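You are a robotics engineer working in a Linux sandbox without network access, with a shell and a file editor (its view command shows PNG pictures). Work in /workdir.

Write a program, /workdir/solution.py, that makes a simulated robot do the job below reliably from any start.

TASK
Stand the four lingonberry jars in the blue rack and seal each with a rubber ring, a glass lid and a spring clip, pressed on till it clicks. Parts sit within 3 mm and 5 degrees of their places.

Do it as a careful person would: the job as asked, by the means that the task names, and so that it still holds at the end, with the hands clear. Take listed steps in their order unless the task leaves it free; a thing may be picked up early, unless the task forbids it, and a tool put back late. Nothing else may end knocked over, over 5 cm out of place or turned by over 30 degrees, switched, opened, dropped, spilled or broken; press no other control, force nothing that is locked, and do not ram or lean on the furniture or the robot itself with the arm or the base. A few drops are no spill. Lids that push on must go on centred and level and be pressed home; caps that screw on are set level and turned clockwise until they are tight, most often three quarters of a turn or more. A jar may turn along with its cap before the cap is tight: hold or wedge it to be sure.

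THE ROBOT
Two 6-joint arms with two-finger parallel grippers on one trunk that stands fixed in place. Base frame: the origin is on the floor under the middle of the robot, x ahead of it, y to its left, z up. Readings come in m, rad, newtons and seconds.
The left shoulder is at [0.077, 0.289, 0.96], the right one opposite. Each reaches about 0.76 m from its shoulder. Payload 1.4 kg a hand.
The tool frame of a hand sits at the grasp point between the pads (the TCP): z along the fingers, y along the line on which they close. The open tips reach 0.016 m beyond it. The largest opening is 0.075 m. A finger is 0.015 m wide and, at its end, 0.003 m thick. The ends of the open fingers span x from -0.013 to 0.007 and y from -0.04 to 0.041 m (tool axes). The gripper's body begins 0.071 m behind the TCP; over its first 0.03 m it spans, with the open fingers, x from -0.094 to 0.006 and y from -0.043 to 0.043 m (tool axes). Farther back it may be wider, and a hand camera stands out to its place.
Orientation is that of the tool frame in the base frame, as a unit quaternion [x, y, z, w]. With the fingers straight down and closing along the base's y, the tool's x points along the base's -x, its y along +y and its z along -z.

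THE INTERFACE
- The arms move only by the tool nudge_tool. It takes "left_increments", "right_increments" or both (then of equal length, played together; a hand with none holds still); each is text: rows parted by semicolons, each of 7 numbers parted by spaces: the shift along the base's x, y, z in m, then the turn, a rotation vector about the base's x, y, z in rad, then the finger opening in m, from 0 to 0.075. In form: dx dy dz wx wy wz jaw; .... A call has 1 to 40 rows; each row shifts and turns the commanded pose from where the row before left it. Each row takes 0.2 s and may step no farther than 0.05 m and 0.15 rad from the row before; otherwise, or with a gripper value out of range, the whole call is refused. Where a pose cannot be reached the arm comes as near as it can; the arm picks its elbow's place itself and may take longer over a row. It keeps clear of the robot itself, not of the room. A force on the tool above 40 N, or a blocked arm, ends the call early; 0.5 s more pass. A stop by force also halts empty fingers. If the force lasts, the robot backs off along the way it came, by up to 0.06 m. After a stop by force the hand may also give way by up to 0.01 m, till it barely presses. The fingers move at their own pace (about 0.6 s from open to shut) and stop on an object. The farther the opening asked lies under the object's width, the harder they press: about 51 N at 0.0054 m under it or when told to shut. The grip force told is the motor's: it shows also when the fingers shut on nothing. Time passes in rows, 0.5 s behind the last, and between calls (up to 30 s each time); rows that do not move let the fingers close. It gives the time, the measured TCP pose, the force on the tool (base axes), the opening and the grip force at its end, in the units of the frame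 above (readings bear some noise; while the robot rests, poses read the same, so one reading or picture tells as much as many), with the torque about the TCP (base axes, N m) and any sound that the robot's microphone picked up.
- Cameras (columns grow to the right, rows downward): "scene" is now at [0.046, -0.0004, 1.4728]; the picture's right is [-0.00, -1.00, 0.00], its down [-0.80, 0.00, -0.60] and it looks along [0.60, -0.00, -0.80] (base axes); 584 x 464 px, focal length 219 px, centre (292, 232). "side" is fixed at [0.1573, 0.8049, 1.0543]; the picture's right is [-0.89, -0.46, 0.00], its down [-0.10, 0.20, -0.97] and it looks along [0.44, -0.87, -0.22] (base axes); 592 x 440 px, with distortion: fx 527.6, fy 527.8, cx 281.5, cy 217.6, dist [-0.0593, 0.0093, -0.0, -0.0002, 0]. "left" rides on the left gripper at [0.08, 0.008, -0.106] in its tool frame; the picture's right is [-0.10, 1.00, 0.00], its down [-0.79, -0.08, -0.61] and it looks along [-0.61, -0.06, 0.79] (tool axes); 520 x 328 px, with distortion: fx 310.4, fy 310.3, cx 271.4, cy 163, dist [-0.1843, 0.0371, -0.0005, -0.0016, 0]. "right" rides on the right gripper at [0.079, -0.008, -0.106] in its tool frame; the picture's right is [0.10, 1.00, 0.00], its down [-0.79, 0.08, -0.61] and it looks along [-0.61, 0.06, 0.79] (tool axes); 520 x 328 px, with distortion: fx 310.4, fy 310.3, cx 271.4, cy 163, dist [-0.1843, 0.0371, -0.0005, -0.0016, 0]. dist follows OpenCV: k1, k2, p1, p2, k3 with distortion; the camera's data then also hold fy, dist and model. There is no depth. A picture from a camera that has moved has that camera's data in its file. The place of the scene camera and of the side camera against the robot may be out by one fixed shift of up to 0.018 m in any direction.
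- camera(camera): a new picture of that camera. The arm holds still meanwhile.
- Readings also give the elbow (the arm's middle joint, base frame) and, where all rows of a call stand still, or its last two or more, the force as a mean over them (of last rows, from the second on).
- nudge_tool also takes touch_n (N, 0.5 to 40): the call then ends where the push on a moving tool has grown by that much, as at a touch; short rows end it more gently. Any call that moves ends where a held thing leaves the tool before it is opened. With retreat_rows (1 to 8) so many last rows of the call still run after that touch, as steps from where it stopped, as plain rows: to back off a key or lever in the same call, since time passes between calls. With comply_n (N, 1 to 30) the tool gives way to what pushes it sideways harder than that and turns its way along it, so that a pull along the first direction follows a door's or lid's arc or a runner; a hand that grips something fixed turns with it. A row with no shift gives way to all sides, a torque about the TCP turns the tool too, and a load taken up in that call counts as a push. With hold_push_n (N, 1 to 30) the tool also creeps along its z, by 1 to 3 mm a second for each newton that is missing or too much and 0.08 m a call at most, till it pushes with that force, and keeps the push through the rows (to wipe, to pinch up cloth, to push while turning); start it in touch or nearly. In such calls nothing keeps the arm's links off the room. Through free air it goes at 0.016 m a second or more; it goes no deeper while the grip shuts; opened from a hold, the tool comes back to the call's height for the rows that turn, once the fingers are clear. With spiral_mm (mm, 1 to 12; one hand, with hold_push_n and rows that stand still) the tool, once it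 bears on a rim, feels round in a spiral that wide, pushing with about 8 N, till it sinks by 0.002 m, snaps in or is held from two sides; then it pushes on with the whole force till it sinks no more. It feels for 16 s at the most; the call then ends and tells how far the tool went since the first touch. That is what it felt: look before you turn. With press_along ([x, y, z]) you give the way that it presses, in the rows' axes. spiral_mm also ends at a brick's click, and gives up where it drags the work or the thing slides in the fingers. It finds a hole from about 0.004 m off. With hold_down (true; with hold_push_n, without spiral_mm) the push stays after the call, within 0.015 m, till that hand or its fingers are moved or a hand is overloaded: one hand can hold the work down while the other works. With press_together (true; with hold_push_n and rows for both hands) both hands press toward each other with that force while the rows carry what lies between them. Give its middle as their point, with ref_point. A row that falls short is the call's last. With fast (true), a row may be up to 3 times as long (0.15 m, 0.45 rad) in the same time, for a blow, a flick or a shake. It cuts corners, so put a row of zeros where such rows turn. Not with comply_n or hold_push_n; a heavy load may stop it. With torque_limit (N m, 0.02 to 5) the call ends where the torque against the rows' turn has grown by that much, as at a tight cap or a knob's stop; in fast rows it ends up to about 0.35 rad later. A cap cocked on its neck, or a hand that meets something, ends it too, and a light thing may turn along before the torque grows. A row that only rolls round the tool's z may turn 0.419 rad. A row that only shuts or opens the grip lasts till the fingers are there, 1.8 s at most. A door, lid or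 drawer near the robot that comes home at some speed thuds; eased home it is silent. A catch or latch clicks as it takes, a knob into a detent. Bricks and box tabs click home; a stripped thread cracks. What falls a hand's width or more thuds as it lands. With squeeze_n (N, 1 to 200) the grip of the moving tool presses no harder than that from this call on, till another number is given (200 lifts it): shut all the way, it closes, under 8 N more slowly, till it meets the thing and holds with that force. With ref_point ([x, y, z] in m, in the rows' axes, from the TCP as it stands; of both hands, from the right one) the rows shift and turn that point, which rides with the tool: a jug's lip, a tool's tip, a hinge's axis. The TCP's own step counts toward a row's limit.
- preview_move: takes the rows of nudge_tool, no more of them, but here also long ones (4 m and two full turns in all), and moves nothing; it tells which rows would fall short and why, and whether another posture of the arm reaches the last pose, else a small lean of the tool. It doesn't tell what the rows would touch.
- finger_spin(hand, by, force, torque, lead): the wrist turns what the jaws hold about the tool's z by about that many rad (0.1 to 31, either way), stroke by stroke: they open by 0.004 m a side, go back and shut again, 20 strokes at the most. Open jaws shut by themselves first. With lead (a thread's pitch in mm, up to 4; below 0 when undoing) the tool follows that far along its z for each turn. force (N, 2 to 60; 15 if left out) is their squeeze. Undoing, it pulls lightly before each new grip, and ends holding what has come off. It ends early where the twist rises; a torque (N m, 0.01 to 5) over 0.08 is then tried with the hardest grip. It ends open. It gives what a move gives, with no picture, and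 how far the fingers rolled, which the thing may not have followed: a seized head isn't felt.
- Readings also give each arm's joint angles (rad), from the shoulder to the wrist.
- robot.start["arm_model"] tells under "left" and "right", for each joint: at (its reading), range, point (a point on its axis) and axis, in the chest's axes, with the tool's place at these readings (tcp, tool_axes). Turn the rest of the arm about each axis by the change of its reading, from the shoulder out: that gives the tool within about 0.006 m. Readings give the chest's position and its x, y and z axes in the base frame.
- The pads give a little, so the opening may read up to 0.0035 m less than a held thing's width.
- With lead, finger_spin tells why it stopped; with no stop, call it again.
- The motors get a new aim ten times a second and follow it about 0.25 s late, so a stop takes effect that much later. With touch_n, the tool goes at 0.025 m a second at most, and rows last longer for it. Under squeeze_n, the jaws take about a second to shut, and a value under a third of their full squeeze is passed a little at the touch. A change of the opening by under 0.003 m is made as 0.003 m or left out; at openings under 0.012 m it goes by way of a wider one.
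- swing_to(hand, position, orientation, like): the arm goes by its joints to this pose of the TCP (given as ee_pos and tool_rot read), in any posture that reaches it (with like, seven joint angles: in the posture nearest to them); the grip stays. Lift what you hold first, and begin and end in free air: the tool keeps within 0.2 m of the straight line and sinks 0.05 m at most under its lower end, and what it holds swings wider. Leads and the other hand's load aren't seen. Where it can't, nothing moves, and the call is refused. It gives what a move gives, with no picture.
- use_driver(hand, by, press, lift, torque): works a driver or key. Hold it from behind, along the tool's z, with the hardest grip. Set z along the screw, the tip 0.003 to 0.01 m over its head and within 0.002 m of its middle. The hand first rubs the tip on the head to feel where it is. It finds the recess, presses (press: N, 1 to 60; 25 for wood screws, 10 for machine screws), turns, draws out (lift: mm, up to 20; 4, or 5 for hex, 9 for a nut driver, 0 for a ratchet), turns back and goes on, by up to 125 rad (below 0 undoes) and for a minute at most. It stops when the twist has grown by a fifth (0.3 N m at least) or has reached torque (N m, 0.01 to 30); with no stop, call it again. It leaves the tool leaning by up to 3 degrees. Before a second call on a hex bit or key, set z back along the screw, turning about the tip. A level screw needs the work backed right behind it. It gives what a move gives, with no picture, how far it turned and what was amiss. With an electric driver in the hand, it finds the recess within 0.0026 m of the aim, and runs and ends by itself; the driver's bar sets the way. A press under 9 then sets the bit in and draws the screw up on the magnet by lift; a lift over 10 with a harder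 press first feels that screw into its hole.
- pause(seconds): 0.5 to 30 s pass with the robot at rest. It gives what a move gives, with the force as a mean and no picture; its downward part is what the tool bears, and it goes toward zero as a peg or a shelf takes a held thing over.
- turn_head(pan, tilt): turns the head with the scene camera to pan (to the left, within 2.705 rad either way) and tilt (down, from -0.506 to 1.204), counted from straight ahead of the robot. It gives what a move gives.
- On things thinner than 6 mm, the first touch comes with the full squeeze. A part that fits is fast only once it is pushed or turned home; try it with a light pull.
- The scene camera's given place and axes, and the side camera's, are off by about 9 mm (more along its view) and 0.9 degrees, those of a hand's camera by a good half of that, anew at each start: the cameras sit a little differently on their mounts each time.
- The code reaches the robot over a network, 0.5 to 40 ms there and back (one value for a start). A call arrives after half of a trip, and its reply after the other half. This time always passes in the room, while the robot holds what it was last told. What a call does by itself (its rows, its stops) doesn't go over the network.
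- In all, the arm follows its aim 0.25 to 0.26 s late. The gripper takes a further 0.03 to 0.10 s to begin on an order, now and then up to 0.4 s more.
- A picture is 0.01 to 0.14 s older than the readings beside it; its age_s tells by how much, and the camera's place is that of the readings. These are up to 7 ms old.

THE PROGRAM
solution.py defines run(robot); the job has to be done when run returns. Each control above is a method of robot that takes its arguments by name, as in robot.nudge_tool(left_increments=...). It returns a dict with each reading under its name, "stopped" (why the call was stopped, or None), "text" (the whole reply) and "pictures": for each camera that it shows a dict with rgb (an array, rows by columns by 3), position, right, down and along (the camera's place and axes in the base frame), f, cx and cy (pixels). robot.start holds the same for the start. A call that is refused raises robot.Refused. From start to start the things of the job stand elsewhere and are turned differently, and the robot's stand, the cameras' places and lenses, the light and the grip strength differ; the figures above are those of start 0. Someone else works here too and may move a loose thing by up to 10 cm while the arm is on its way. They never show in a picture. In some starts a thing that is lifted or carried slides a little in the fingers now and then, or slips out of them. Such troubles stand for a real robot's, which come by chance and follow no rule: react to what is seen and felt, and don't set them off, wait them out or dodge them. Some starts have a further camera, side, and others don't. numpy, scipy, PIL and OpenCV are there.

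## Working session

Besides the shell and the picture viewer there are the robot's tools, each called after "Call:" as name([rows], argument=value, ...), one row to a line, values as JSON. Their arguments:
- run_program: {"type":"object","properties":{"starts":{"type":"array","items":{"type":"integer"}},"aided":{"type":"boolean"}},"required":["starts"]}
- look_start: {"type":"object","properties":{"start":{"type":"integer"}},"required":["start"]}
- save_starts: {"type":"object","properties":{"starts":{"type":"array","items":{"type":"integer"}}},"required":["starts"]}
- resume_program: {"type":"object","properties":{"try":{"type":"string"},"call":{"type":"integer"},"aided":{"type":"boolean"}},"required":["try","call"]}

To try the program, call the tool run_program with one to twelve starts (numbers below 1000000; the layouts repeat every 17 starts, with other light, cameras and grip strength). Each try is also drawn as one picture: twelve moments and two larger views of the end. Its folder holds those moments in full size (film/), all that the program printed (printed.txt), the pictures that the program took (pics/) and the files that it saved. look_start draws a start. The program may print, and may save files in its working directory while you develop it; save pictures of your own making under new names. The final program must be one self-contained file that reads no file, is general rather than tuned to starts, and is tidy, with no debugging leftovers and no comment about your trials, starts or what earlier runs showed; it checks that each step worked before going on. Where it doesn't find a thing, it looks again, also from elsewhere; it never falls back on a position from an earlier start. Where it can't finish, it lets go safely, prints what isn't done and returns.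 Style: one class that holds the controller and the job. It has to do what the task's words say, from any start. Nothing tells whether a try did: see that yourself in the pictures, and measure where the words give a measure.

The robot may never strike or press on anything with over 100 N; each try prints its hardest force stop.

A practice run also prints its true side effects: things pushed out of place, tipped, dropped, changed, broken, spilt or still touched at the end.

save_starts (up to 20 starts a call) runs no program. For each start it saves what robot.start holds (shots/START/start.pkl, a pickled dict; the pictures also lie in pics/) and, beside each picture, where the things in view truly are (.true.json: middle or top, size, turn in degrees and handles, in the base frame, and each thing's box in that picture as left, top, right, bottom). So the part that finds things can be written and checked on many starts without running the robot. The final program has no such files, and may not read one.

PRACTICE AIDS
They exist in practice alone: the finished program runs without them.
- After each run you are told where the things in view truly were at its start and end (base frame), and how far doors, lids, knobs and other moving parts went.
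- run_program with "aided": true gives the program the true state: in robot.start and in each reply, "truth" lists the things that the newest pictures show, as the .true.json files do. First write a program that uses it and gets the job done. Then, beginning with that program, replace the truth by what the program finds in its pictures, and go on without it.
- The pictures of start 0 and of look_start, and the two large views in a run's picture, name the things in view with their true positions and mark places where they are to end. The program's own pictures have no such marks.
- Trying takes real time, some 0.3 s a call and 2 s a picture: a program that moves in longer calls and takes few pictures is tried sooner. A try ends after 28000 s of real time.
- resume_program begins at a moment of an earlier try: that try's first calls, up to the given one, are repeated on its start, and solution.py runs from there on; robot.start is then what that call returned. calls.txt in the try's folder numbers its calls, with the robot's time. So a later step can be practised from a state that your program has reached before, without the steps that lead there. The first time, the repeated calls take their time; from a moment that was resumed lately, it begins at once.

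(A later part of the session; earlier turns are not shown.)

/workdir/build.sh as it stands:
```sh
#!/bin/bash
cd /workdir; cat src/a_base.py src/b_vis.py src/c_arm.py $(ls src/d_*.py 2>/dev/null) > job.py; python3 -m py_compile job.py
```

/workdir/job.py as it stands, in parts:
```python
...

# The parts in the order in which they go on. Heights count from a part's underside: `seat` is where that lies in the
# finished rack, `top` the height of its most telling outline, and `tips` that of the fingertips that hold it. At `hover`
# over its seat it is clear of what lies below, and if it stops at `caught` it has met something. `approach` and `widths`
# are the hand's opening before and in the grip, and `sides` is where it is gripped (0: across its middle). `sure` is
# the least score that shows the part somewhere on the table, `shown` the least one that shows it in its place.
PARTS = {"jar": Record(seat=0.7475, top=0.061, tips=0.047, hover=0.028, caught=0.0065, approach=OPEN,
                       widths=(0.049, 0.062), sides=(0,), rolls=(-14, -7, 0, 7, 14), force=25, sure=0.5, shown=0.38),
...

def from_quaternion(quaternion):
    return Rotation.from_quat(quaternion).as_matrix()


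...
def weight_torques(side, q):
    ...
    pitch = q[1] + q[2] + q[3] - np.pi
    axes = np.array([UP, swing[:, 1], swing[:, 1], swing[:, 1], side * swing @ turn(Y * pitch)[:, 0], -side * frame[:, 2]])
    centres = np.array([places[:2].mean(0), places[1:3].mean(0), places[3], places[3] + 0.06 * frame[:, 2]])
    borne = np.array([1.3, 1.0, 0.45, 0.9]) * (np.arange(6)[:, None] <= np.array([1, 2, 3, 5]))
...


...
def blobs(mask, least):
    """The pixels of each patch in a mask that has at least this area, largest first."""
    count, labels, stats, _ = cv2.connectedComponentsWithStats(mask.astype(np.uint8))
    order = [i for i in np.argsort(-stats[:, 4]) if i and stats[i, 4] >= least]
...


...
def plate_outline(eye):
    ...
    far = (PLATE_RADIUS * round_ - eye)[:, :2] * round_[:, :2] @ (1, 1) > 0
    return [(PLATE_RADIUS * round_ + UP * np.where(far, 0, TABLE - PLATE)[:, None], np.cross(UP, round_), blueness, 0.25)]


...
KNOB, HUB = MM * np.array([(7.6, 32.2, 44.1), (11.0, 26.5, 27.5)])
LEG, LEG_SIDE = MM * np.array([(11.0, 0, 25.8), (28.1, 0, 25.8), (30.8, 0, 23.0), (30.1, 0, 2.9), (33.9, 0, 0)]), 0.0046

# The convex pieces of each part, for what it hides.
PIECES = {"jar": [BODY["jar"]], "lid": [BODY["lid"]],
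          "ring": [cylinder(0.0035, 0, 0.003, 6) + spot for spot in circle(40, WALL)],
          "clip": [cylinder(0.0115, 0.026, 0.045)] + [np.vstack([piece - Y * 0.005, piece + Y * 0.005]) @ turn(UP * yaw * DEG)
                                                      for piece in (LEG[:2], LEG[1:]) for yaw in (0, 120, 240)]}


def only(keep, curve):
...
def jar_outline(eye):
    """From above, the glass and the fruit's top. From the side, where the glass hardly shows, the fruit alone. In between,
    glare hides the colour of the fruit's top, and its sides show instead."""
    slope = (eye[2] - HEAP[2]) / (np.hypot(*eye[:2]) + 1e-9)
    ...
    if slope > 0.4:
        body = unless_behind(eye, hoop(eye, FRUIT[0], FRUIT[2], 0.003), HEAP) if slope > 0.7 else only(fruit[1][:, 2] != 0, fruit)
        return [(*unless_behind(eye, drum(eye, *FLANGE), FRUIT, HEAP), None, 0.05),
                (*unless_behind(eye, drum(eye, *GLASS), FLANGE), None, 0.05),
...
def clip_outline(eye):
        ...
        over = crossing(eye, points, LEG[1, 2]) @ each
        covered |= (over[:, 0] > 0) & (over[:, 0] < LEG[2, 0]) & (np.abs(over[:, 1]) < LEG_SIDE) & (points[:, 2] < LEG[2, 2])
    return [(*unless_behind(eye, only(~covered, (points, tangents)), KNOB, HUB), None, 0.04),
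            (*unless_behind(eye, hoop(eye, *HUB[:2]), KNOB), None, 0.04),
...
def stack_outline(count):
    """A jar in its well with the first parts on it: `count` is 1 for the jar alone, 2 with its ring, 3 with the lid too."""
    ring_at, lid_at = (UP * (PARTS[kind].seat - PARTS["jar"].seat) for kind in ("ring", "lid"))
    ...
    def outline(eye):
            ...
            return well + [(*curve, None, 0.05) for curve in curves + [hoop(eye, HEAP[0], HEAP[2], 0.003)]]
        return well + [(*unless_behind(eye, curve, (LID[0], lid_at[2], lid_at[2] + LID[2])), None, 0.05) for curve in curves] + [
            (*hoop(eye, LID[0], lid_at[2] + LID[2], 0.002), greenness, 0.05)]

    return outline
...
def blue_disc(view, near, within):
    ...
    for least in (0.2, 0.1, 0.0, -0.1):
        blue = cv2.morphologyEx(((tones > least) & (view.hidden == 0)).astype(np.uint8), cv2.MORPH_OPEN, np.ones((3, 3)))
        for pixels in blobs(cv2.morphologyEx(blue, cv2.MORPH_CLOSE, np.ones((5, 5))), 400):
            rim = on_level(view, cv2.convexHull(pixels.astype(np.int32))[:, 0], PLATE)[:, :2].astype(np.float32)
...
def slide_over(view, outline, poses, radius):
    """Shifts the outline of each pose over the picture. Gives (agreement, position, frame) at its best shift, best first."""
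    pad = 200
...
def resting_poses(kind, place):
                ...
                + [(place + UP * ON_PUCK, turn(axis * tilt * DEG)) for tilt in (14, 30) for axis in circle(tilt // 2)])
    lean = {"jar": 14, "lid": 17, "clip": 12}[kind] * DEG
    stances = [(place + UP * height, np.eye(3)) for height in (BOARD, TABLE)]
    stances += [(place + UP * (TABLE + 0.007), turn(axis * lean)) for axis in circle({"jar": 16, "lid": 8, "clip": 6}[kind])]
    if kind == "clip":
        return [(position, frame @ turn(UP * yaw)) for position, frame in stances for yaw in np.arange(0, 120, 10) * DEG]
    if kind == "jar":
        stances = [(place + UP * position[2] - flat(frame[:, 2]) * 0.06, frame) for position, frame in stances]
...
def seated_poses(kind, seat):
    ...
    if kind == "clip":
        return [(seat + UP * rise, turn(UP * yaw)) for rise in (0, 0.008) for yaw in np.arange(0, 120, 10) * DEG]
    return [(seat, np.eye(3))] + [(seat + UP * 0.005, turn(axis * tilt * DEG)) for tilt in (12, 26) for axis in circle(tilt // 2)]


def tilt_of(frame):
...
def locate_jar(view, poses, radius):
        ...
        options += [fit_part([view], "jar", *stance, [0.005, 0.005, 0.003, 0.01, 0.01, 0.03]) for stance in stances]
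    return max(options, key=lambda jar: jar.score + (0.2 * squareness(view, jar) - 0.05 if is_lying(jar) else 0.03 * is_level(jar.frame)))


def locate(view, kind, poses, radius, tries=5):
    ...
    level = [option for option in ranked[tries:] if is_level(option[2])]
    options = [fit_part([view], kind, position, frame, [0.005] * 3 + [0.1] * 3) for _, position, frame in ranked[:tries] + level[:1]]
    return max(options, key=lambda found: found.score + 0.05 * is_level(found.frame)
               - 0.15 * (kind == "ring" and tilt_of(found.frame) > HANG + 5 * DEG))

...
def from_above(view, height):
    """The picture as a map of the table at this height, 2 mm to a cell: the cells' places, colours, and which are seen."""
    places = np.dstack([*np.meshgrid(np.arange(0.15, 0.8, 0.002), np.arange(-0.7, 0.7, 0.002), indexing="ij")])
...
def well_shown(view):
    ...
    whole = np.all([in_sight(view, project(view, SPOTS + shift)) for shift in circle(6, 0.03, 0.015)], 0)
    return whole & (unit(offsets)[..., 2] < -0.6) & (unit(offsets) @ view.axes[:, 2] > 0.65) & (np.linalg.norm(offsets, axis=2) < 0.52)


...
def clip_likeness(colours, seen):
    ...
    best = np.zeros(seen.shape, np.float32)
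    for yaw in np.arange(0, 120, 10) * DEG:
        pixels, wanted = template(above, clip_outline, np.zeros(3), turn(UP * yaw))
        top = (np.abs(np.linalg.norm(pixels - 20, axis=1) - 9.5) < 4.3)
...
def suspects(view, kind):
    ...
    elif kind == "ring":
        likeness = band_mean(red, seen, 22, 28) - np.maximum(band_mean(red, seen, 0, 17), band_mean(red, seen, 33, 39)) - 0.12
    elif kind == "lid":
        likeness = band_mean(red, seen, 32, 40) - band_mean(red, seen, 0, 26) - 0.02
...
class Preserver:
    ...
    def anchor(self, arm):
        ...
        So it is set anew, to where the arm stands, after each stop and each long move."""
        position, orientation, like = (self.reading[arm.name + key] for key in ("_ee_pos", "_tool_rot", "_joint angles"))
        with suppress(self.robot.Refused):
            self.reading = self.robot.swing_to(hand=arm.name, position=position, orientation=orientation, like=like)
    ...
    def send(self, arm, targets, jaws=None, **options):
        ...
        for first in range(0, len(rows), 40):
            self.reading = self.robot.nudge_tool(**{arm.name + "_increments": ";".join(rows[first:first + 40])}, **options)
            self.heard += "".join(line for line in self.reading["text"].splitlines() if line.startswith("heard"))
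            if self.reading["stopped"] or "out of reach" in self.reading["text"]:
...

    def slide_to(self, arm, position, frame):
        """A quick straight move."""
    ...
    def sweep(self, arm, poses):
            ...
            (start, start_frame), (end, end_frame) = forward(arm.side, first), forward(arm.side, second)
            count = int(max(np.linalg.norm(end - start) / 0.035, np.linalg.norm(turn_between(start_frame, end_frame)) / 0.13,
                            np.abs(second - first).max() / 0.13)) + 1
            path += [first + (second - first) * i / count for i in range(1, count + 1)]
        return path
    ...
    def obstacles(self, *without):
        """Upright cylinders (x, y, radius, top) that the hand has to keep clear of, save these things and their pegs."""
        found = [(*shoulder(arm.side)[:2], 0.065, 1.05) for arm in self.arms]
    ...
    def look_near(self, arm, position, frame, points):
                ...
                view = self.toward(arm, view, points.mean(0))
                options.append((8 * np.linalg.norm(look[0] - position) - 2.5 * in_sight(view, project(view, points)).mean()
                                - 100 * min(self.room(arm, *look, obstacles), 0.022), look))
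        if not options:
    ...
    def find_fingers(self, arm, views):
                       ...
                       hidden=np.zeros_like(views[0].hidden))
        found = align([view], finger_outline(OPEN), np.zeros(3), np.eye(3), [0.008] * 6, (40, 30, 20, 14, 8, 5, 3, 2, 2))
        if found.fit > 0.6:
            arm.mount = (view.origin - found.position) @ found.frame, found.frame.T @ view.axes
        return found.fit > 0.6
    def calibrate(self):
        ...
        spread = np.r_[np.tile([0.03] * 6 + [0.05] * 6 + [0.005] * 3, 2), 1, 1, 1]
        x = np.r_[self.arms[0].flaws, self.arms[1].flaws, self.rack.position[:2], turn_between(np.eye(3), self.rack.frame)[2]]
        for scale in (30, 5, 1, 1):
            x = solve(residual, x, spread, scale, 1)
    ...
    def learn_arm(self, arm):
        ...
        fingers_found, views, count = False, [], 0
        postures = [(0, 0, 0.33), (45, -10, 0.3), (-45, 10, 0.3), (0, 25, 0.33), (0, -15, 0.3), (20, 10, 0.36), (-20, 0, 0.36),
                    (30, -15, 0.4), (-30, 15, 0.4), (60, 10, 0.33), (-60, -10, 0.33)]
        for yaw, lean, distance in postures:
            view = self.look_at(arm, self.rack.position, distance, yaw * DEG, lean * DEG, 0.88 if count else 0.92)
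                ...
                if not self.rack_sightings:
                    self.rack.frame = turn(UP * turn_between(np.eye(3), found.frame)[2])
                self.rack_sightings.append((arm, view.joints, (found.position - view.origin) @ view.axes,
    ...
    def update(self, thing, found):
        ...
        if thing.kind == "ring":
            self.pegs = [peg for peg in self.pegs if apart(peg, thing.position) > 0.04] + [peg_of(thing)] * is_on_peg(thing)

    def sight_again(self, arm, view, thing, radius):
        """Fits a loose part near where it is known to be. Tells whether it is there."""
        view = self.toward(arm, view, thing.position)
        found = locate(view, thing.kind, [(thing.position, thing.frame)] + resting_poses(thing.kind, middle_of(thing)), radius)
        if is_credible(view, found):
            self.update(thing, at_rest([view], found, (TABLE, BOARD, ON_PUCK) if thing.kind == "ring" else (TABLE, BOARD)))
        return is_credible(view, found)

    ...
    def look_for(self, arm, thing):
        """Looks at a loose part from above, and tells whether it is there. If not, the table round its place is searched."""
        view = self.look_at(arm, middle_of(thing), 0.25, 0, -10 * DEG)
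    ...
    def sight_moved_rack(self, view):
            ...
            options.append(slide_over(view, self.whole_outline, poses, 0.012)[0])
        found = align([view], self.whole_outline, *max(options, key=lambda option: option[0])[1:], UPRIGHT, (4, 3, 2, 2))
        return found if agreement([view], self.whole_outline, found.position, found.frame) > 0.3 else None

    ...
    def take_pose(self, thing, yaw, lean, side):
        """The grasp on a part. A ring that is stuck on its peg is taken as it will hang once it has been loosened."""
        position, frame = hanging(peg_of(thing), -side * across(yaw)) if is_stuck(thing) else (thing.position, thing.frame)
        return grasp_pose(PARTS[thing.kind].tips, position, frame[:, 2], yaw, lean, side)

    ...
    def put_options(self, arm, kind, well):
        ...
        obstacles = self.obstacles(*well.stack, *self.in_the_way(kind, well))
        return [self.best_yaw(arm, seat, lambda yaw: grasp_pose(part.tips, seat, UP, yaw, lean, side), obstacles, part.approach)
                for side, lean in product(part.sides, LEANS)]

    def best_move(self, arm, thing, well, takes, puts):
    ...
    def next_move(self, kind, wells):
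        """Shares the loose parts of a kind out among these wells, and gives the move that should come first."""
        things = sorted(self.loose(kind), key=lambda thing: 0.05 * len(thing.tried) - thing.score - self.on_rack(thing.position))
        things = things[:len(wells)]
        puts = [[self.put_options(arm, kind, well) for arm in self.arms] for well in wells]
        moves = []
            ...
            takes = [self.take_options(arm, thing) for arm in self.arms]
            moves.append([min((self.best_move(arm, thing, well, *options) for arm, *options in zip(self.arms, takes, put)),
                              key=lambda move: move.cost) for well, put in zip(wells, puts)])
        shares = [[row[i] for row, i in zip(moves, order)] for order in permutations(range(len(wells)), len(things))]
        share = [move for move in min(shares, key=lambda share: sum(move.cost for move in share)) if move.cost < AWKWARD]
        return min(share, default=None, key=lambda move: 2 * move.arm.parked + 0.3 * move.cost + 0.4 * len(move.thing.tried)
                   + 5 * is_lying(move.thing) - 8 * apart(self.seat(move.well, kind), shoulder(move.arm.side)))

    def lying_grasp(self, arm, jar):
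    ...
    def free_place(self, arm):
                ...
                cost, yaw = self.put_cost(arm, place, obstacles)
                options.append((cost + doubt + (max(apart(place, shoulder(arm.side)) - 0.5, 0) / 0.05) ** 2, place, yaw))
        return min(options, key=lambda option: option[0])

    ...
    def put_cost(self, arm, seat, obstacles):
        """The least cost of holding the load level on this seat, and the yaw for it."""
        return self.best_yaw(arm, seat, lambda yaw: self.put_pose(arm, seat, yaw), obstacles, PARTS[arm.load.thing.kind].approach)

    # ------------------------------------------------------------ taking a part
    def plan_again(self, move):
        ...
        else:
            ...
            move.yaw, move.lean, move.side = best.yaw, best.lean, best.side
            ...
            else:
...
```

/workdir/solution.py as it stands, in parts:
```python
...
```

```bash
cd /workdir && cat > tidy1.py <<'E'
from ed import *
A='a_base.py'
sub(A,'''# The parts in the order in which they go on. Heights count from a part's underside: `seat` is where that lies in the
# finished rack, `top` the height of its most telling outline, and `tips` that of the fingertips that hold it. At `hover`
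# over its seat it is clear of what lies below, and if it stops at `caught` it has met something. `approach` and `widths`
# are the hand's opening before and in the grip, and `sides` is where it is gripped (0: across its middle). `sure` is
# the least score that shows the part somewhere on the table, `shown` the least one that shows it in its place.
''','''# The parts in the order in which they go on. Heights count from a part's underside.
#   seat: where the underside lies in the finished rack
#   top, tips: the height of its most telling outline, and of the fingertips that hold it
#   hover, caught: this far over its seat it is clear of what lies below; if it stops this high it has met something
#   approach, widths, force: the hand's opening before the grip and in it, and the squeeze
#   sides, rolls: where it is gripped (0: across its middle), and by how many degrees it may roll between the pads
#   sure, shown: the least score that shows it somewhere on the table, and the least one that shows it in its place
''')
sub(A,'''    axes = np.array([UP, swing[:, 1], swing[:, 1], swing[:, 1], side * swing @ turn(Y * pitch)[:, 0], -side * frame[:, 2]])
''','''    axes = np.array([UP, *[swing[:, 1]] * 3, side * swing @ turn(Y * pitch)[:, 0], -side * frame[:, 2]])
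''')
sub(A,'''    return [(PLATE_RADIUS * round_ + UP * np.where(far, 0, TABLE - PLATE)[:, None], np.cross(UP, round_), blueness, 0.25)]
''','''    points = PLATE_RADIUS * round_ + UP * np.where(far, 0, TABLE - PLATE)[:, None]
    return [(points, np.cross(UP, round_), blueness, 0.25)]
''')
sub(A,'''          "clip": [cylinder(0.0115, 0.026, 0.045)] + [np.vstack([piece - Y * 0.005, piece + Y * 0.005]) @ turn(UP * yaw * DEG)
                                                      for piece in (LEG[:2], LEG[1:]) for yaw in (0, 120, 240)]}
''','''          "clip": [cylinder(0.0115, 0.026, 0.045)]
          + [np.vstack([piece - Y * 0.005, piece + Y * 0.005]) @ turn(UP * yaw * DEG)
             for piece in (LEG[:2], LEG[1:]) for yaw in (0, 120, 240)]}
''')
sub(A,'''    """From above, the glass and the fruit's top. From the side, where the glass hardly shows, the fruit alone. In between,
    glare hides the colour of the fruit's top, and its sides show instead."""''','''    """From above, the glass and the fruit's top. From the side, where the glass hardly shows, the fruit alone.
    In between, glare hides the colour of the fruit's top, and its sides show instead."""''')
sub(A,'''        body = unless_behind(eye, hoop(eye, FRUIT[0], FRUIT[2], 0.003), HEAP) if slope > 0.7 else only(fruit[1][:, 2] != 0, fruit)
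''','''        body = (unless_behind(eye, hoop(eye, FRUIT[0], FRUIT[2], 0.003), HEAP) if slope > 0.7
                else only(fruit[1][:, 2] != 0, fruit))
''')
sub(A,'''        covered |= (over[:, 0] > 0) & (over[:, 0] < LEG[2, 0]) & (np.abs(over[:, 1]) < LEG_SIDE) & (points[:, 2] < LEG[2, 2])
''','''        under_leg = (over[:, 0] > 0) & (over[:, 0] < LEG[2, 0]) & (np.abs(over[:, 1]) < LEG_SIDE)
        covered |= under_leg & (points[:, 2] < LEG[2, 2])
''')
sub(A,'''    """A jar in its well with the first parts on it: `count` is 1 for the jar alone, 2 with its ring, 3 with the lid too."""''',
'''    """A jar in its well with the first parts on it: `count` is 1 for the jar alone, 2 with a ring, 3 with a lid too."""''')
sub(A,'''`count` is 1 for the jar alone, 2 with a ring, 3 with a lid too."""''','''`count` is 1 for the jar alone, 2 with ring, 3 with lid too."""''')
sub(A,'''        return well + [(*unless_behind(eye, curve, (LID[0], lid_at[2], lid_at[2] + LID[2])), None, 0.05) for curve in curves] + [
            (*hoop(eye, LID[0], lid_at[2] + LID[2], 0.002), greenness, 0.05)]
''','''        lid = LID[0], lid_at[2], lid_at[2] + LID[2]
        return (well + [(*unless_behind(eye, curve, lid), None, 0.05) for curve in curves]
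                + [(*hoop(eye, lid[0], lid[2], 0.002), greenness, 0.05)])
''')
sub(A,'''    count, labels, stats, _ = cv2.connectedComponentsWithStats(mask.astype(np.uint8))''','''    _, labels, stats, _ = cv2.connectedComponentsWithStats(mask.astype(np.uint8))''')
B='b_vis.py'
sub(B,'''        blue = cv2.morphologyEx(((tones > least) & (view.hidden == 0)).astype(np.uint8), cv2.MORPH_OPEN, np.ones((3, 3)))
''','''        blue = ((tones > least) & (view.hidden == 0)).astype(np.uint8)
        blue = cv2.morphologyEx(blue, cv2.MORPH_OPEN, np.ones((3, 3)))
''')
sub(B,'''    """Shifts the outline of each pose over the picture. Gives (agreement, position, frame) at its best shift, best first."""''',
'''    """Shifts each pose's outline over the picture. Gives (agreement, position, frame) at its best shift, best first."""''')
sub(B,'''    lean = {"jar": 14, "lid": 17, "clip": 12}[kind] * DEG
''','''    lean, ways = {"jar": (14 * DEG, 16), "lid": (17 * DEG, 8), "clip": (12 * DEG, 6)}[kind]
''')
sub(B,'''circle({"jar": 16, "lid": 8, "clip": 6}[kind])]''','''circle(ways)]''')
sub(B,'''        return [(position, frame @ turn(UP * yaw)) for position, frame in stances for yaw in np.arange(0, 120, 10) * DEG]
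''','''        return [(position, frame @ turn(UP * yaw)) for position, frame in stances for yaw in CLIP_YAWS]
''')
sub(B,'''for rise in (0, 0.008) for yaw in np.arange(0, 120, 10) * DEG]''','''for rise in (0, 0.008) for yaw in CLIP_YAWS]''')
sub(B,'''    for yaw in np.arange(0, 120, 10) * DEG:
''','''    for yaw in CLIP_YAWS:
''')
sub(A,'''# The convex pieces of each part''','''CLIP_YAWS = np.arange(0, 120, 10) * DEG

# The convex pieces of each part''')
sub(A,''', 0.0046

CLIP_YAWS''',''', 0.0046
CLIP_YAWS''')
sub(B,'''    return [(seat, np.eye(3))] + [(seat + UP * 0.005, turn(axis * tilt * DEG)) for tilt in (12, 26) for axis in circle(tilt // 2)]
''','''    return [(seat, np.eye(3))] + [(seat + UP * 0.005, turn(axis * tilt * DEG))
                                  for tilt in (12, 26) for axis in circle(tilt // 2)]
''')
sub(B,'''    return max(options, key=lambda jar: jar.score + (0.2 * squareness(view, jar) - 0.05 if is_lying(jar) else 0.03 * is_level(jar.frame)))
''','''    return max(options, key=lambda jar: jar.score + (0.2 * squareness(view, jar) - 0.05 if is_lying(jar)
                                                     else 0.03 * is_level(jar.frame)))
''')
sub(B,'''    options = [fit_part([view], kind, position, frame, [0.005] * 3 + [0.1] * 3) for _, position, frame in ranked[:tries] + level[:1]]
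''','''    options = [fit_part([view], kind, position, frame, [0.005] * 3 + [0.1] * 3)
               for _, position, frame in ranked[:tries] + level[:1]]
''')
sub(B,'''    """The picture as a map of the table at this height, 2 mm to a cell: the cells' places, colours, and which are seen."""''',
'''    """The picture as a map of the table at this height, in 2 mm cells: their places, colours, and which are seen."""''')
sub(B,'''    return whole & (unit(offsets)[..., 2] < -0.6) & (unit(offsets) @ view.axes[:, 2] > 0.65) & (np.linalg.norm(offsets, axis=2) < 0.52)
''','''    facing = (unit(offsets)[..., 2] < -0.6) & (unit(offsets) @ view.axes[:, 2] > 0.65)
    return whole & facing & (np.linalg.norm(offsets, axis=2) < 0.52)
''')
sub(B,'''        likeness = band_mean(red, seen, 22, 28) - np.maximum(band_mean(red, seen, 0, 17), band_mean(red, seen, 33, 39)) - 0.12
''','''        beside = np.maximum(band_mean(red, seen, 0, 17), band_mean(red, seen, 33, 39))
        likeness = band_mean(red, seen, 22, 28) - beside - 0.12
''')
C='c_arm.py'
fn(C,'slide_to','')
sub(C,'''        position, orientation, like = (self.reading[arm.name + key] for key in ("_ee_pos", "_tool_rot", "_joint angles"))
''','''        position, orientation = self.reading[arm.name + "_ee_pos"], self.reading[arm.name + "_tool_rot"]
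        like = self.reading[arm.name + "_joint angles"]
''')
sub(C,'''            self.reading = self.robot.nudge_tool(**{arm.name + "_increments": ";".join(rows[first:first + 40])}, **options)
''','''            options[arm.name + "_increments"] = ";".join(rows[first:first + 40])
            self.reading = self.robot.nudge_tool(**options)
''')
sub(C,'''            count = int(max(np.linalg.norm(end - start) / 0.035, np.linalg.norm(turn_between(start_frame, end_frame)) / 0.13,
                            np.abs(second - first).max() / 0.13)) + 1
''','''            turned = max(np.linalg.norm(turn_between(start_frame, end_frame)), np.abs(second - first).max())
            count = int(max(np.linalg.norm(end - start) / 0.035, turned / 0.13)) + 1
''')
sub(C,'''        """Upright cylinders (x, y, radius, top) that the hand has to keep clear of, save these things and their pegs."""''',
'''        """Upright cylinders (x, y, radius, top) for the hand to keep clear of, save these things and their pegs."""''')
sub(C,'''                options.append((8 * np.linalg.norm(look[0] - position) - 2.5 * in_sight(view, project(view, points)).mean()
''','''                shown = in_sight(view, project(view, points)).mean()
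                options.append((8 * np.linalg.norm(look[0] - position) - 2.5 * shown
''')
sub(C,'''        found = align([view], finger_outline(OPEN), np.zeros(3), np.eye(3), [0.008] * 6, (40, 30, 20, 14, 8, 5, 3, 2, 2))
''','''        found = align([view], finger_outline(OPEN), np.zeros(3), np.eye(3), [0.008] * 6,
                      (40, 30, 20, 14, 8, 5, 3, 2, 2))
''')
sub(C,'''        x = np.r_[self.arms[0].flaws, self.arms[1].flaws, self.rack.position[:2], turn_between(np.eye(3), self.rack.frame)[2]]
''','''        x = np.r_[self.arms[0].flaws, self.arms[1].flaws, self.rack.position[:2], yaw_of(self.rack.frame)]
''')
sub(C,'''turn(UP * turn_between(np.eye(3), found.frame)[2])''','''turn(UP * yaw_of(found.frame))''')
sub(A,'''def from_quaternion(''','''def yaw_of(frame):
    return turn_between(np.eye(3), frame)[2]


def from_quaternion(''')
sub(C,'''        postures = [(0, 0, 0.33), (45, -10, 0.3), (-45, 10, 0.3), (0, 25, 0.33), (0, -15, 0.3), (20, 10, 0.36), (-20, 0, 0.36),
                    (30, -15, 0.4), (-30, 15, 0.4), (60, 10, 0.33), (-60, -10, 0.33)]
''','''        postures = [(0, 0, 0.33), (45, -10, 0.3), (-45, 10, 0.3), (0, 25, 0.33), (0, -15, 0.3), (20, 10, 0.36),
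                    (-20, 0, 0.36), (30, -15, 0.4), (-30, 15, 0.4), (60, 10, 0.33), (-60, -10, 0.33)]
''')
F='d_find.py'
sub(F,'''            self.pegs = [peg for peg in self.pegs if apart(peg, thing.position) > 0.04] + [peg_of(thing)] * is_on_peg(thing)
''','''            self.pegs = [peg for peg in self.pegs if apart(peg, thing.position) > 0.04]
            if is_on_peg(thing):
                self.pegs.append(peg_of(thing))
''')
sub(F,'''        found = locate(view, thing.kind, [(thing.position, thing.frame)] + resting_poses(thing.kind, middle_of(thing)), radius)
''','''        poses = [(thing.position, thing.frame)] + resting_poses(thing.kind, middle_of(thing))
        found = locate(view, thing.kind, poses, radius)
''')
sub(F,'''            self.update(thing, at_rest([view], found, (TABLE, BOARD, ON_PUCK) if thing.kind == "ring" else (TABLE, BOARD)))
''','''            heights = (TABLE, BOARD, ON_PUCK) if thing.kind == "ring" else (TABLE, BOARD)
            self.update(thing, at_rest([view], found, heights))
''')
sub(F,'''        """Looks at a loose part from above, and tells whether it is there. If not, the table round its place is searched."""''',
'''        """Looks at a loose part from above, and tells whether it is there. If not, the table round it is searched."""''')
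sub(F,'''        found = align([view], self.whole_outline, *max(options, key=lambda option: option[0])[1:], UPRIGHT, (4, 3, 2, 2))
''','''        _, position, frame = max(options, key=lambda option: option[0])
        found = align([view], self.whole_outline, position, frame, UPRIGHT, (4, 3, 2, 2))
''')
P='d_plan.py'
sub(P,'''        position, frame = hanging(peg_of(thing), -side * across(yaw)) if is_stuck(thing) else (thing.position, thing.frame)
''','''        position, frame = thing.position, thing.frame
        if is_stuck(thing):
            position, frame = hanging(peg_of(thing), -side * across(yaw))
''')
sub(P,'''        return [self.best_yaw(arm, seat, lambda yaw: grasp_pose(part.tips, seat, UP, yaw, lean, side), obstacles, part.approach)
''','''        return [self.best_yaw(arm, seat, lambda yaw: grasp_pose(part.tips, seat, UP, yaw, lean, side), obstacles,
                              part.approach)
''')
sub(P,'''        things = sorted(self.loose(kind), key=lambda thing: 0.05 * len(thing.tried) - thing.score - self.on_rack(thing.position))
        things = things[:len(wells)]
''','''        things = sorted(self.loose(kind), key=lambda thing: 0.05 * len(thing.tried) - thing.score
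                        - self.on_rack(thing.position))[:len(wells)]
''')
sub(P,'''            moves.append([min((self.best_move(arm, thing, well, *options) for arm, *options in zip(self.arms, takes, put)),
                              key=lambda move: move.cost) for well, put in zip(wells, puts)])
''','''            moves.append([min((self.best_move(arm, thing, well, *options)
                               for arm, *options in zip(self.arms, takes, put)), key=lambda move: move.cost)
                          for well, put in zip(wells, puts)])
''')
sub(P,'''        share = [move for move in min(shares, key=lambda share: sum(move.cost for move in share)) if move.cost < AWKWARD]
        return min(share, default=None, key=lambda move: 2 * move.arm.parked + 0.3 * move.cost + 0.4 * len(move.thing.tried)
                   + 5 * is_lying(move.thing) - 8 * apart(self.seat(move.well, kind), shoulder(move.arm.side)))
''','''        share = min(shares, key=lambda share: sum(move.cost for move in share))
        return min((move for move in share if move.cost < AWKWARD), default=None,
                   key=lambda move: 2 * move.arm.parked + 0.3 * move.cost + 0.4 * len(move.thing.tried)
                   + 5 * is_lying(move.thing) - 8 * apart(self.seat(move.well, kind), shoulder(move.arm.side)))
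''')
sub(P,'''                options.append((cost + doubt + (max(apart(place, shoulder(arm.side)) - 0.5, 0) / 0.05) ** 2, place, yaw))
''','''                too_far = max(apart(place, shoulder(arm.side)) - 0.5, 0)
                options.append((cost + doubt + (too_far / 0.05) ** 2, place, yaw))
''')
sub(P,'''        return self.best_yaw(arm, seat, lambda yaw: self.put_pose(arm, seat, yaw), obstacles, PARTS[arm.load.thing.kind].approach)
''','''        opening = PARTS[arm.load.thing.kind].approach
        return self.best_yaw(arm, seat, lambda yaw: self.put_pose(arm, seat, yaw), obstacles, opening)
''')
T='d_take.py'
sub(T,'''            best = self.best_move(arm, thing, move.well, self.take_options(arm, thing), self.put_options(arm, thing.kind, move.well))
''','''            takes, puts = self.take_options(arm, thing), self.put_options(arm, thing.kind, move.well)
            best = self.best_move(arm, thing, move.well, takes, puts)
''')
sub(T,'''        spread = [0.004, 0.003, 0.004, rolls.max() / 3, 0.1, 0.05] if rolls.any() else [0.004, 0.001, 0.004, 0.02, 0.1, 0.05]
''','''        spread = [0.004, 0.003 if rolls.any() else 0.001, 0.004, max(rolls.max() / 3, 0.02), 0.1, 0.05]
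''')
sub(T,'''        poses = [(tool + tool_frame @ (pivot + each @ (load.position - pivot)) - UP * drop, tool_frame @ each @ load.frame)
                 for each, drop in product(turns, (-0.006, 0, 0.005, 0.01))]
''','''        poses = [(tool + tool_frame @ (pivot + each @ (load.position - pivot)) - UP * drop,
                  tool_frame @ each @ load.frame) for each, drop in product(turns, (-0.006, 0, 0.005, 0.01))]
''')
sub(T,'''            poses = [(position, hand_frame(bearing(arm.side, position), lean)) for lean in np.linspace(wound, 15 * DEG, 10)]
''','''            poses = [(position, hand_frame(bearing(arm.side, position), lean))
                     for lean in np.linspace(wound, 15 * DEG, 10)]
''')
Z='d_zput.py'
sub(Z,'''                rims = [self.seat(each, kind) + circle(8, RIM_OUTER, 0.01) for each in self.wells + [well] if not each.stack]
''','''                rims = [self.seat(each, kind) + circle(8, RIM_OUTER, 0.01)
                        for each in self.wells + [well] if not each.stack]
''')
sub(Z,'''        """Pushes straight down, each time harder, until the clip clicks. Each joint is commanded as far beyond its angle
        as the push bends it, and eased off before the call ends, or the arm would count as blocked."""''',
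'''        """Pushes straight down, each time harder, until the clip clicks. Each joint is commanded as far beyond its
        angle as the push bends it, and eased off before the call ends, or the arm would count as blocked."""''')
sub(Z,'''            path = [q + arm.bias + bend * push + shake * (-1) ** i for i, push in enumerate(ramp + [force] * 4 + ramp[::-1])]
''','''            pushes = ramp + [force] * 4 + ramp[::-1]
            path = [q + arm.bias + bend * push + shake * (-1) ** i for i, push in enumerate(pushes)]
''')
sub(Z,'''        """Sets the load down where it came from: level if the arm can do that, or else as the hand stood when it took it."""''',
'''        """Sets the load down where it came from: level if the arm can do that, or else as it was taken."""''')
sub(Z,'''        """A ring or lid that has come down on the jar's neck drops round it when it is pinched together with the flange.
        The fingers go down clear of both. Gives the arm that did it."""''','''        """A ring or lid that has come down on the jar's neck drops round it when it is pinched together with the
        flange. The fingers go down clear of both. Gives the arm that did it."""''')
J='d_zzjob.py'
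sub(J,'''        """Checks a part that has come down on a well, and centres a crooked ring or lid. If it then sits right, it counts
        as fitted."""''','''        """Checks a part that has come down on a well, and centres a crooked ring or lid. If it then sits right, it
        counts as fitted."""''')
sub(J,'''            self.things = self.fitted() + [other for other in self.things if not other.well and not self.all_fitted(other.kind)]
''','''            needed = [other for other in self.things if not other.well and not self.all_fitted(other.kind)]
            self.things = self.fitted() + needed
''')
sub(J,'''        """Fits all jars, then all rings, lids and clips. A second round makes up for what the first one had to leave."""''',
'''        """Fits all jars, then all rings, lids and clips. A second round makes up for what the first one has left."""''')
E
python3 tidy1.py && ./build.sh && awk 'length($0)>120{print NR": "length($0)}' job.py; grep -n "slide_to" -r src wrap.py; sed -n '/def slide(self/,/def sweep/p' src/c_arm.py; python3 t66.py 2>&1 | tail -3
```

```text
    def slide(self, arm, shift, step=0.015):
        """A smooth straight move without dither."""
        start = self.motor_angles(arm, *arm.aim)
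        return self.send(arm, self.pushed(arm, [start] + self.line(arm, arm.aim[0] + shift, arm.aim[1], step)))

    def sweep(self, arm, poses):
053_start43 146 true 18 est 9.3 pitch 30->37 roll 2 sc 0.68/0.35 <<<
060_start44 238 true 177 est 8.0 pitch 30->23 roll 0 sc 0.55/0.33 <<<
060_start44 797 true 164 est 20.7 pitch 44->52 roll -0 sc 0.56/0.30 <<<
```

```bash
cd /workdir && python3 t66.py > /tmp/new66.txt 2>&1; mkdir -p /tmp/oldj && cat old/src_ctx11a/{a_base,b_vis,c_arm}.py $(ls old/src_ctx11a/d_*.py) > /tmp/oldj/job.py && cp job.py /tmp/newjob.py && cp /tmp/oldj/job.py job.py && python3 t66.py > /tmp/old66.txt 2>&1; ./build.sh; diff /tmp/old66.txt /tmp/new66.txt && echo same; wc -l /tmp/new66.txt; cp job.py solution.py
```

```text
1c1
< 98 39.70387315750122 [0.55 0.67 0.69 0.73 0.76 0.78]
---
> 98 37.79481506347656 [0.55 0.67 0.69 0.73 0.76 0.78]
5 /tmp/new66.txt
```

Call:
run_program(starts=[200,201,202,203,208,216], aided=false)

```text
start 200: the program ran to its end; ended at 1012 s after 661 calls; force stops 0; side effects: none; picture: runs/072_start200/film.png
truly, at the start (base frame, m): preserving rack middle [0.445, -0.052, 0.759], turned -87.0 degrees; lingonberry jar middle [0.51, 0.33, 0.786], turned -90.0 degrees; rubber ring middle [0.51, 0.13, 0.767], turned -90.0 degrees; glass lid middle [0.626, 0.264, 0.746], turned -54.0 degrees; lingonberry jar middle [0.601, -0.464, 0.776], turned 119.0 degrees; rubber ring middle [0.49, -0.256, 0.767], turned -87.0 degrees; glass lid middle [0.547, -0.34, 0.755], turned 77.0 degrees; lingonberry jar middle [0.303, 0.23, 0.786], turned -20.0 degrees; rubber ring middle [0.34, 0.13, 0.767], turned -90.0 degrees; glass lid middle [0.425, 0.33, 0.756], turned -90.0 degrees; lingonberry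 jar middle [0.289, -0.445, 0.786], turned 11.0 degrees; rubber ring middle [0.32, -0.267, 0.767], turned -87.0 degrees; glass lid middle [0.43, -0.367, 0.756], turned 12.0 degrees; spring clip middle [0.321, 0.373, 0.765], turned -13.0 degrees; spring clip middle [0.411, -0.258, 0.772], turned -62.0 degrees; spring clip middle [0.402, 0.223, 0.772], turned 26.0 degrees
truly, at the end (base frame, m): preserving rack middle [0.445, -0.052, 0.759], turned -87.0 degrees; lingonberry jar middle [0.492, 0.0, 0.784], turned -129.0 degrees; rubber ring middle [0.393, -0.005, 0.813], turned -97.0 degrees; glass lid middle [0.492, 0.0, 0.821], turned -86.0 degrees; lingonberry jar middle [0.496, -0.1, 0.784], turned 161.0 degrees; rubber ring middle [0.497, -0.1, 0.813], turned -77.0 degrees; glass lid middle [0.497, -0.1, 0.821], turned 106.0 degrees; lingonberry jar middle [0.393, -0.005, 0.784], turned -19.0 degrees; rubber ring middle [0.492, 0.0, 0.813], turned -116.0 degrees; glass lid middle [0.394, -0.005, 0.821], turned -154.0 degrees; lingonberry jar middle [0.397, -0.104, 0.784], turned 120.0 degrees; rubber ring middle [0.398, -0.104, 0.813], turned -42.0 degrees; glass lid middle [0.398, -0.104, 0.821], turned 67.0 degrees; spring clip middle [0.498, -0.002, 0.826], turned -110.0 degrees; spring clip middle [0.501, -0.095, 0.826], turned -42.0 degrees; spring clip middle [0.393, 0.002, 0.826], turned -4.0 degrees
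Well 1: jar sealed
Well 2: jar sealed
Well 3: jar sealed
Well 4: jar sealed

start 201: the program ran to its end; ended at 1183 s after 744 calls; force stops 0; side effects: none; picture: runs/072_start201/film.png
truly, at the start (base frame, m): preserving rack middle [0.479, -0.063, 0.759], turned 179.0 degrees; lingonberry jar middle [0.558, 0.339, 0.786], turned -87.0 degrees; rubber ring middle [0.569, 0.139, 0.767], turned -87.0 degrees; glass lid middle [0.616, 0.251, 0.754], turned -20.0 degrees; lingonberry jar middle [0.576, -0.407, 0.786], turned -91.0 degrees; rubber ring middle [0.566, -0.264, 0.767], turned -88.0 degrees; glass lid middle [0.489, -0.373, 0.756], turned 95.0 degrees; lingonberry jar middle [0.378, 0.445, 0.768], turned 0.0 degrees; rubber ring middle [0.399, 0.13, 0.767], turned -87.0 degrees; glass lid middle [0.473, 0.335, 0.756], turned -87.0 degrees; lingonberry jar middle [0.369, -0.394, 0.786], turned -158.0 degrees; rubber ring middle [0.396, -0.269, 0.767], turned -88.0 degrees; glass lid middle [0.486, -0.467, 0.756], turned -88.0 degrees; spring clip middle [0.47, 0.237, 0.772], turned -162.0 degrees; spring clip middle [0.487, -0.264, 0.772], turned -63.0 degrees; spring clip middle [0.359, 0.256, 0.77], turned -142.0 degrees
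truly, at the end (base frame, m): preserving rack middle [0.479, -0.063, 0.759], turned 179.0 degrees; lingonberry jar middle [0.531, -0.015, 0.784], turned -123.0 degrees; rubber ring middle [0.43, -0.013, 0.813], turned -90.0 degrees; glass lid middle [0.531, -0.015, 0.821], turned -47.0 degrees; lingonberry jar middle [0.529, -0.114, 0.784], turned -27.0 degrees; rubber ring middle [0.529, -0.114, 0.813], turned -68.0 degrees; glass lid middle [0.429, -0.113, 0.821], turned 160.0 degrees; lingonberry jar middle [0.43, -0.013, 0.784], turned -104.0 degrees; rubber ring middle [0.531, -0.015, 0.813], turned -122.0 degrees; glass lid middle [0.431, -0.013, 0.821], turned -176.0 degrees; lingonberry jar middle [0.429, -0.112, 0.784], turned -114.0 degrees; rubber ring middle [0.429, -0.112, 0.813], turned -23.0 degrees; glass lid middle [0.53, -0.114, 0.821], turned -46.0 degrees; spring clip middle [0.426, -0.118, 0.826], turned 157.0 degrees; spring clip middle [0.534, -0.109, 0.826], turned -45.0 degrees; spring clip middle [0.43, -0.02, 0.826], turned -178.0 degrees
Well 1: jar sealed
Well 2: jar sealed
Well 3: jar sealed
Well 4: jar sealed

start 202: the program ran to its end; ended at 1197 s after 768 calls; force stops 0; side effects: none; picture: runs/072_start202/film.png
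truly, at the start (base frame, m): preserving rack middle [0.504, 0.046, 0.759], turned -91.0 degrees; lingonberry jar middle [0.558, 0.455, 0.786], turned 3.0 degrees; rubber ring middle [0.538, 0.239, 0.767], turned -95.0 degrees; glass lid middle [0.651, 0.381, 0.746], turned -41.0 degrees; lingonberry jar middle [0.56, -0.35, 0.786], turned -90.0 degrees; rubber ring middle [0.56, -0.15, 0.767], turned -90.0 degrees; glass lid middle [0.671, -0.334, 0.746], turned 119.0 degrees; lingonberry jar middle [0.366, 0.483, 0.786], turned -34.0 degrees; rubber ring middle [0.369, 0.255, 0.767], turned -95.0 degrees; glass lid middle [0.471, 0.446, 0.756], turned -95.0 degrees; lingonberry jar middle [0.381, -0.379, 0.786], turned 114.0 degrees; rubber ring middle [0.39, -0.15, 0.767], turned -90.0 degrees; glass lid middle [0.496, -0.272, 0.756], turned -2.0 degrees; spring clip middle [0.46, 0.246, 0.772], turned -95.0 degrees; spring clip middle [0.481, -0.147, 0.772], turned -65.0 degrees; spring clip middle [0.36, 0.367, 0.772], turned 144.0 degrees
truly, at the end (base frame, m): preserving rack middle [0.504, 0.046, 0.759], turned -91.0 degrees; lingonberry jar middle [0.553, 0.096, 0.784], turned -39.0 degrees; rubber ring middle [0.553, 0.096, 0.813], turned -123.0 degrees; glass lid middle [0.554, 0.096, 0.821], turned -71.0 degrees; lingonberry jar middle [0.452, -0.004, 0.784], turned -45.0 degrees; rubber ring middle [0.452, -0.005, 0.813], turned -73.0 degrees; glass lid middle [0.552, -0.005, 0.821], turned 154.0 degrees; lingonberry jar middle [0.455, 0.097, 0.784], turned -94.0 degrees; rubber ring middle [0.455, 0.097, 0.813], turned -82.0 degrees; glass lid middle [0.455, 0.096, 0.821], turned -142.0 degrees; lingonberry jar middle [0.552, -0.004, 0.784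], turned 160.0 degrees; rubber ring middle [0.551, -0.005, 0.813], turned -91.0 degrees; glass lid middle [0.452, -0.004, 0.821], turned 32.0 degrees; spring clip middle [0.461, 0.094, 0.826], turned -114.0 degrees; spring clip middle [0.457, 0.001, 0.826], turned -47.0 degrees; spring clip middle [0.547, 0.094, 0.826], turned 107.0 degrees
the jar is not where it was
the jar is not where it was
Well 1: jar sealed
Well 2: jar sealed
Well 3: jar sealed
Well 4: jar sealed

start 203: the program ran to its end; ended at 1222 s after 780 calls; force stops 1, the hardest at 40 N; side effects: none; picture: runs/072_start203/film.png
truly, at the start (base frame, m): preserving rack middle [0.428, -0.056, 0.759], turned -94.0 degrees; lingonberry jar middle [0.504, 0.357, 0.786], turned 86.0 degrees; rubber ring middle [0.51, 0.13, 0.767], turned -90.0 degrees; glass lid middle [0.586, 0.227, 0.746], turned 31.0 degrees; lingonberry jar middle [0.51, -0.45, 0.786], turned -90.0 degrees; rubber ring middle [0.51, -0.25, 0.767], turned -90.0 degrees; glass lid middle [0.558, -0.341, 0.756], turned 165.0 degrees; lingonberry jar middle [0.477, 0.224, 0.786], turned -122.0 degrees; rubber ring middle [0.34, 0.13, 0.767], turned -90.0 degrees; glass lid middle [0.298, 0.357, 0.755], turned -39.0 degrees; lingonberry jar middle [0.371, -0.561, 0.768], turned 170.0 degrees; rubber ring middle [0.34, -0.25, 0.767], turned -90.0 degrees; glass lid middle [0.62, -0.433, 0.746], turned -84.0 degrees; spring clip middle [0.434, 0.114, 0.772], turned -99.0 degrees; spring clip middle [0.431, -0.247, 0.772], turned -65.0 degrees; spring clip middle [0.341, 0.223, 0.772], turned -88.0 degrees
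truly, at the end (base frame, m): preserving rack middle [0.428, -0.056, 0.759], turned -94.0 degrees; lingonberry jar middle [0.382, -0.003, 0.784], turned 35.0 degrees; rubber ring middle [0.382, -0.004, 0.813], turned -117.0 degrees; glass lid middle [0.48, -0.01, 0.821], turned -13.0 degrees; lingonberry jar middle [0.376, -0.103, 0.784], turned -36.0 degrees; rubber ring middle [0.376, -0.103, 0.813], turned -66.0 degrees; glass lid middle [0.477, -0.109, 0.821], turned -168.0 degrees; lingonberry jar middle [0.481, -0.009, 0.784], turned 174.0 degrees; rubber ring middle [0.481, -0.01, 0.813], turned -109.0 degrees; glass lid middle [0.382, -0.004, 0.821], turned -170.0 degrees; lingonberry jar middle [0.476, -0.109, 0.784], turned -146.0 degrees; rubber ring middle [0.476, -0.109, 0.813], turned -77.0 degrees; glass lid middle [0.377, -0.103, 0.821], turned -51.0 degrees; spring clip middle [0.487, -0.011, 0.826], turned -109.0 degrees; spring clip middle [0.481, -0.105, 0.826], turned -48.0 degrees; spring clip middle [0.388, -0.006, 0.826], turned -115.0 degrees
the jar is not in the hand
the jar is not in the hand
the arm was stopped: stopped in row 9 (left hand): the force on the tool passed its limit at 40 N (the readings are from after the stop); the commanded pose is now the measured one
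Well 1: jar sealed
Well 2: jar sealed
Well 3: jar sealed
Well 4: jar sealed

start 208: the program ran to its end; ended at 1108 s after 720 calls; force stops 0; side effects: none; picture: runs/072_start208/film.png
truly, at the start (base frame, m): preserving rack middle [0.392, -0.046, 0.759], turned -90.0 degrees; lingonberry jar middle [0.577, 0.333, 0.768], turned -89.0 degrees; rubber ring middle [0.46, 0.13, 0.767], turned -90.0 degrees; glass lid middle [0.517, 0.169, 0.754], turned -93.0 degrees; lingonberry jar middle [0.378, -0.377, 0.786], turned -88.0 degrees; rubber ring middle [0.463, -0.257, 0.767], turned -89.0 degrees; glass lid middle [0.495, -0.374, 0.756], turned 70.0 degrees; lingonberry jar middle [0.29, 0.368, 0.786], turned 150.0 degrees; rubber ring middle [0.29, 0.13, 0.767], turned -90.0 degrees; glass lid middle [0.263, 0.251, 0.756], turned 130.0 degrees; lingonberry jar middle [0.269, -0.493, 0.786], turned 31.0 degrees; rubber ring middle [0.293, -0.26, 0.767], turned -89.0 degrees; glass lid middle [0.53, -0.458, 0.753], turned 17.0 degrees; spring clip middle [0.382, 0.13, 0.772], turned -90.0 degrees; spring clip middle [0.437, -0.463, 0.772], turned -151.0 degrees; spring clip middle [0.372, 0.237, 0.772], turned -136.0 degrees
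truly, at the end (base frame, m): preserving rack middle [0.392, -0.046, 0.759], turned -90.0 degrees; lingonberry jar middle [0.443, 0.005, 0.784], turned -156.0 degrees; rubber ring middle [0.443, 0.005, 0.813], turned -132.0 degrees; glass lid middle [0.443, 0.005, 0.821], turned -135.0 degrees; lingonberry jar middle [0.344, -0.096, 0.784], turned -37.0 degrees; rubber ring middle [0.343, -0.097, 0.813], turned -63.0 degrees; glass lid middle [0.343, -0.096, 0.821], turned 102.0 degrees; lingonberry jar middle [0.343, 0.003, 0.784], turned 86.0 degrees; rubber ring middle [0.443, -0.096, 0.813], turned 157.0 degrees; glass lid middle [0.343, 0.003, 0.821], turned 155.0 degrees; lingonberry jar middle [0.443, -0.096, 0.784], turned 129.0 degrees; rubber ring middle [0.343, 0.003, 0.813], turned -63.0 degrees; glass lid middle [0.444, -0.096, 0.821], turned 50.0 degrees; spring clip middle [0.449, 0.004, 0.826], turned -100.0 degrees; spring clip middle [0.45, -0.097, 0.826], turned -100.0 degrees; spring clip middle [0.343, -0.003, 0.826], turned -172.0 degrees
Well 1: jar sealed
Well 2: jar sealed
Well 3: jar sealed
Well 4: jar sealed

start 216: the program ran to its end; ended at 1305 s after 830 calls; force stops 0; side effects: none; picture: runs/072_start216/film.png
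truly, at the start (base frame, m): preserving rack middle [0.407, -0.065, 0.759], turned -94.0 degrees; lingonberry jar middle [0.46, 0.33, 0.786], turned -90.0 degrees; rubber ring middle [0.46, 0.13, 0.767], turned -90.0 degrees; glass lid middle [0.572, 0.319, 0.746], turned -94.0 degrees; lingonberry jar middle [0.542, -0.425, 0.776], turned 11.0 degrees; rubber ring middle [0.451, -0.254, 0.767], turned -90.0 degrees; glass lid middle [0.506, -0.339, 0.754], turned 29.0 degrees; lingonberry jar middle [0.277, 0.368, 0.786], turned -161.0 degrees; rubber ring middle [0.29, 0.13, 0.767], turned -90.0 degrees; glass lid middle [0.375, 0.33, 0.756], turned -90.0 degrees; lingonberry jar middle [0.262, -0.429, 0.786], turned -97.0 degrees; rubber ring middle [0.281, -0.253, 0.767], turned -90.0 degrees; glass lid middle [0.398, -0.341, 0.756], turned 8.0 degrees; spring clip middle [0.397, 0.218, 0.772], turned -120.0 degrees; spring clip middle [0.372, -0.251, 0.772], turned -65.0 degrees; spring clip middle [0.233, 0.225, 0.77], turned -165.0 degrees
truly, at the end (base frame, m): preserving rack middle [0.407, -0.065, 0.759], turned -94.0 degrees; lingonberry jar middle [0.354, -0.111, 0.784], turned -99.0 degrees; rubber ring middle [0.361, -0.012, 0.813], turned -98.0 degrees; glass lid middle [0.355, -0.112, 0.821], turned -151.0 degrees; lingonberry jar middle [0.46, -0.02, 0.784], turned 46.0 degrees; rubber ring middle [0.354, -0.111, 0.813], turned -73.0 degrees; glass lid middle [0.454, -0.119, 0.821], turned 60.0 degrees; lingonberry jar middle [0.362, -0.012, 0.784], turned 108.0 degrees; rubber ring middle [0.461, -0.02, 0.813], turned -177.0 degrees; glass lid middle [0.362, -0.011, 0.821], turned 110.0 degrees; lingonberry jar middle [0.454, -0.119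, 0.784], turned -34.0 degrees; rubber ring middle [0.454, -0.119, 0.813], turned -114.0 degrees; glass lid middle [0.461, -0.02, 0.821], turned 6.0 degrees; spring clip middle [0.357, -0.117, 0.826], turned -157.0 degrees; spring clip middle [0.465, -0.015, 0.826], turned -39.0 degrees; spring clip middle [0.357, -0.007, 0.826], turned 47.0 degrees
the jar is not in the hand
the lid is not in the hand
the lid doesn't go down onto its seat
Well 1: jar sealed
Well 2: jar sealed
Well 3: jar sealed
Well 4: jar sealed
```

```bash
cd /workdir && cmp job.py solution.py && ls runs/072_start203 runs/072_start203/film && cat pv.py && python3 -c "
from PIL import Image
print(Image.open('runs/072_start203/film.png').size)"
```

```text
runs/072_start203:
calls.txt
film
film.png
pics
printed.txt
solution.py

runs/072_start203/film:
00_0s.png
01_33s.png
02_90s.png
03_128s.png
04_207s.png
05_289s.png
06_446s.png
07_612s.png
08_756s.png
09_886s.png
10_1093s.png
11_1222s.png
import sys,glob,cv2,numpy as np,os
run,cols,sc,rng=sys.argv[1],int(sys.argv[2]),float(sys.argv[3]),sys.argv[4]
a,b=map(int,rng.split('-'))
F=[f for f in sorted(glob.glob(f'runs/{run}/pics/*.png')) if a<=int(os.path.basename(f)[:3])<=b and ('left' in f or 'right' in f)]
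I=[]
for f in F:
    im=cv2.resize(cv2.imread(f),None,fx=sc,fy=sc,interpolation=cv2.INTER_AREA); t=os.path.basename(f)[:5]
    cv2.putText(im,t,(3,12),0,.42,(0,0,0),3); cv2.putText(im,t,(3,12),0,.42,(0,255,255),1); I.append(im)
I+=[I[0]*0]*(-len(I)%cols)
cv2.imwrite('v/a.png',np.vstack([np.hstack(I[i:i+cols]) for i in range(0,len(I),cols)]))
(1280, 1000)
```

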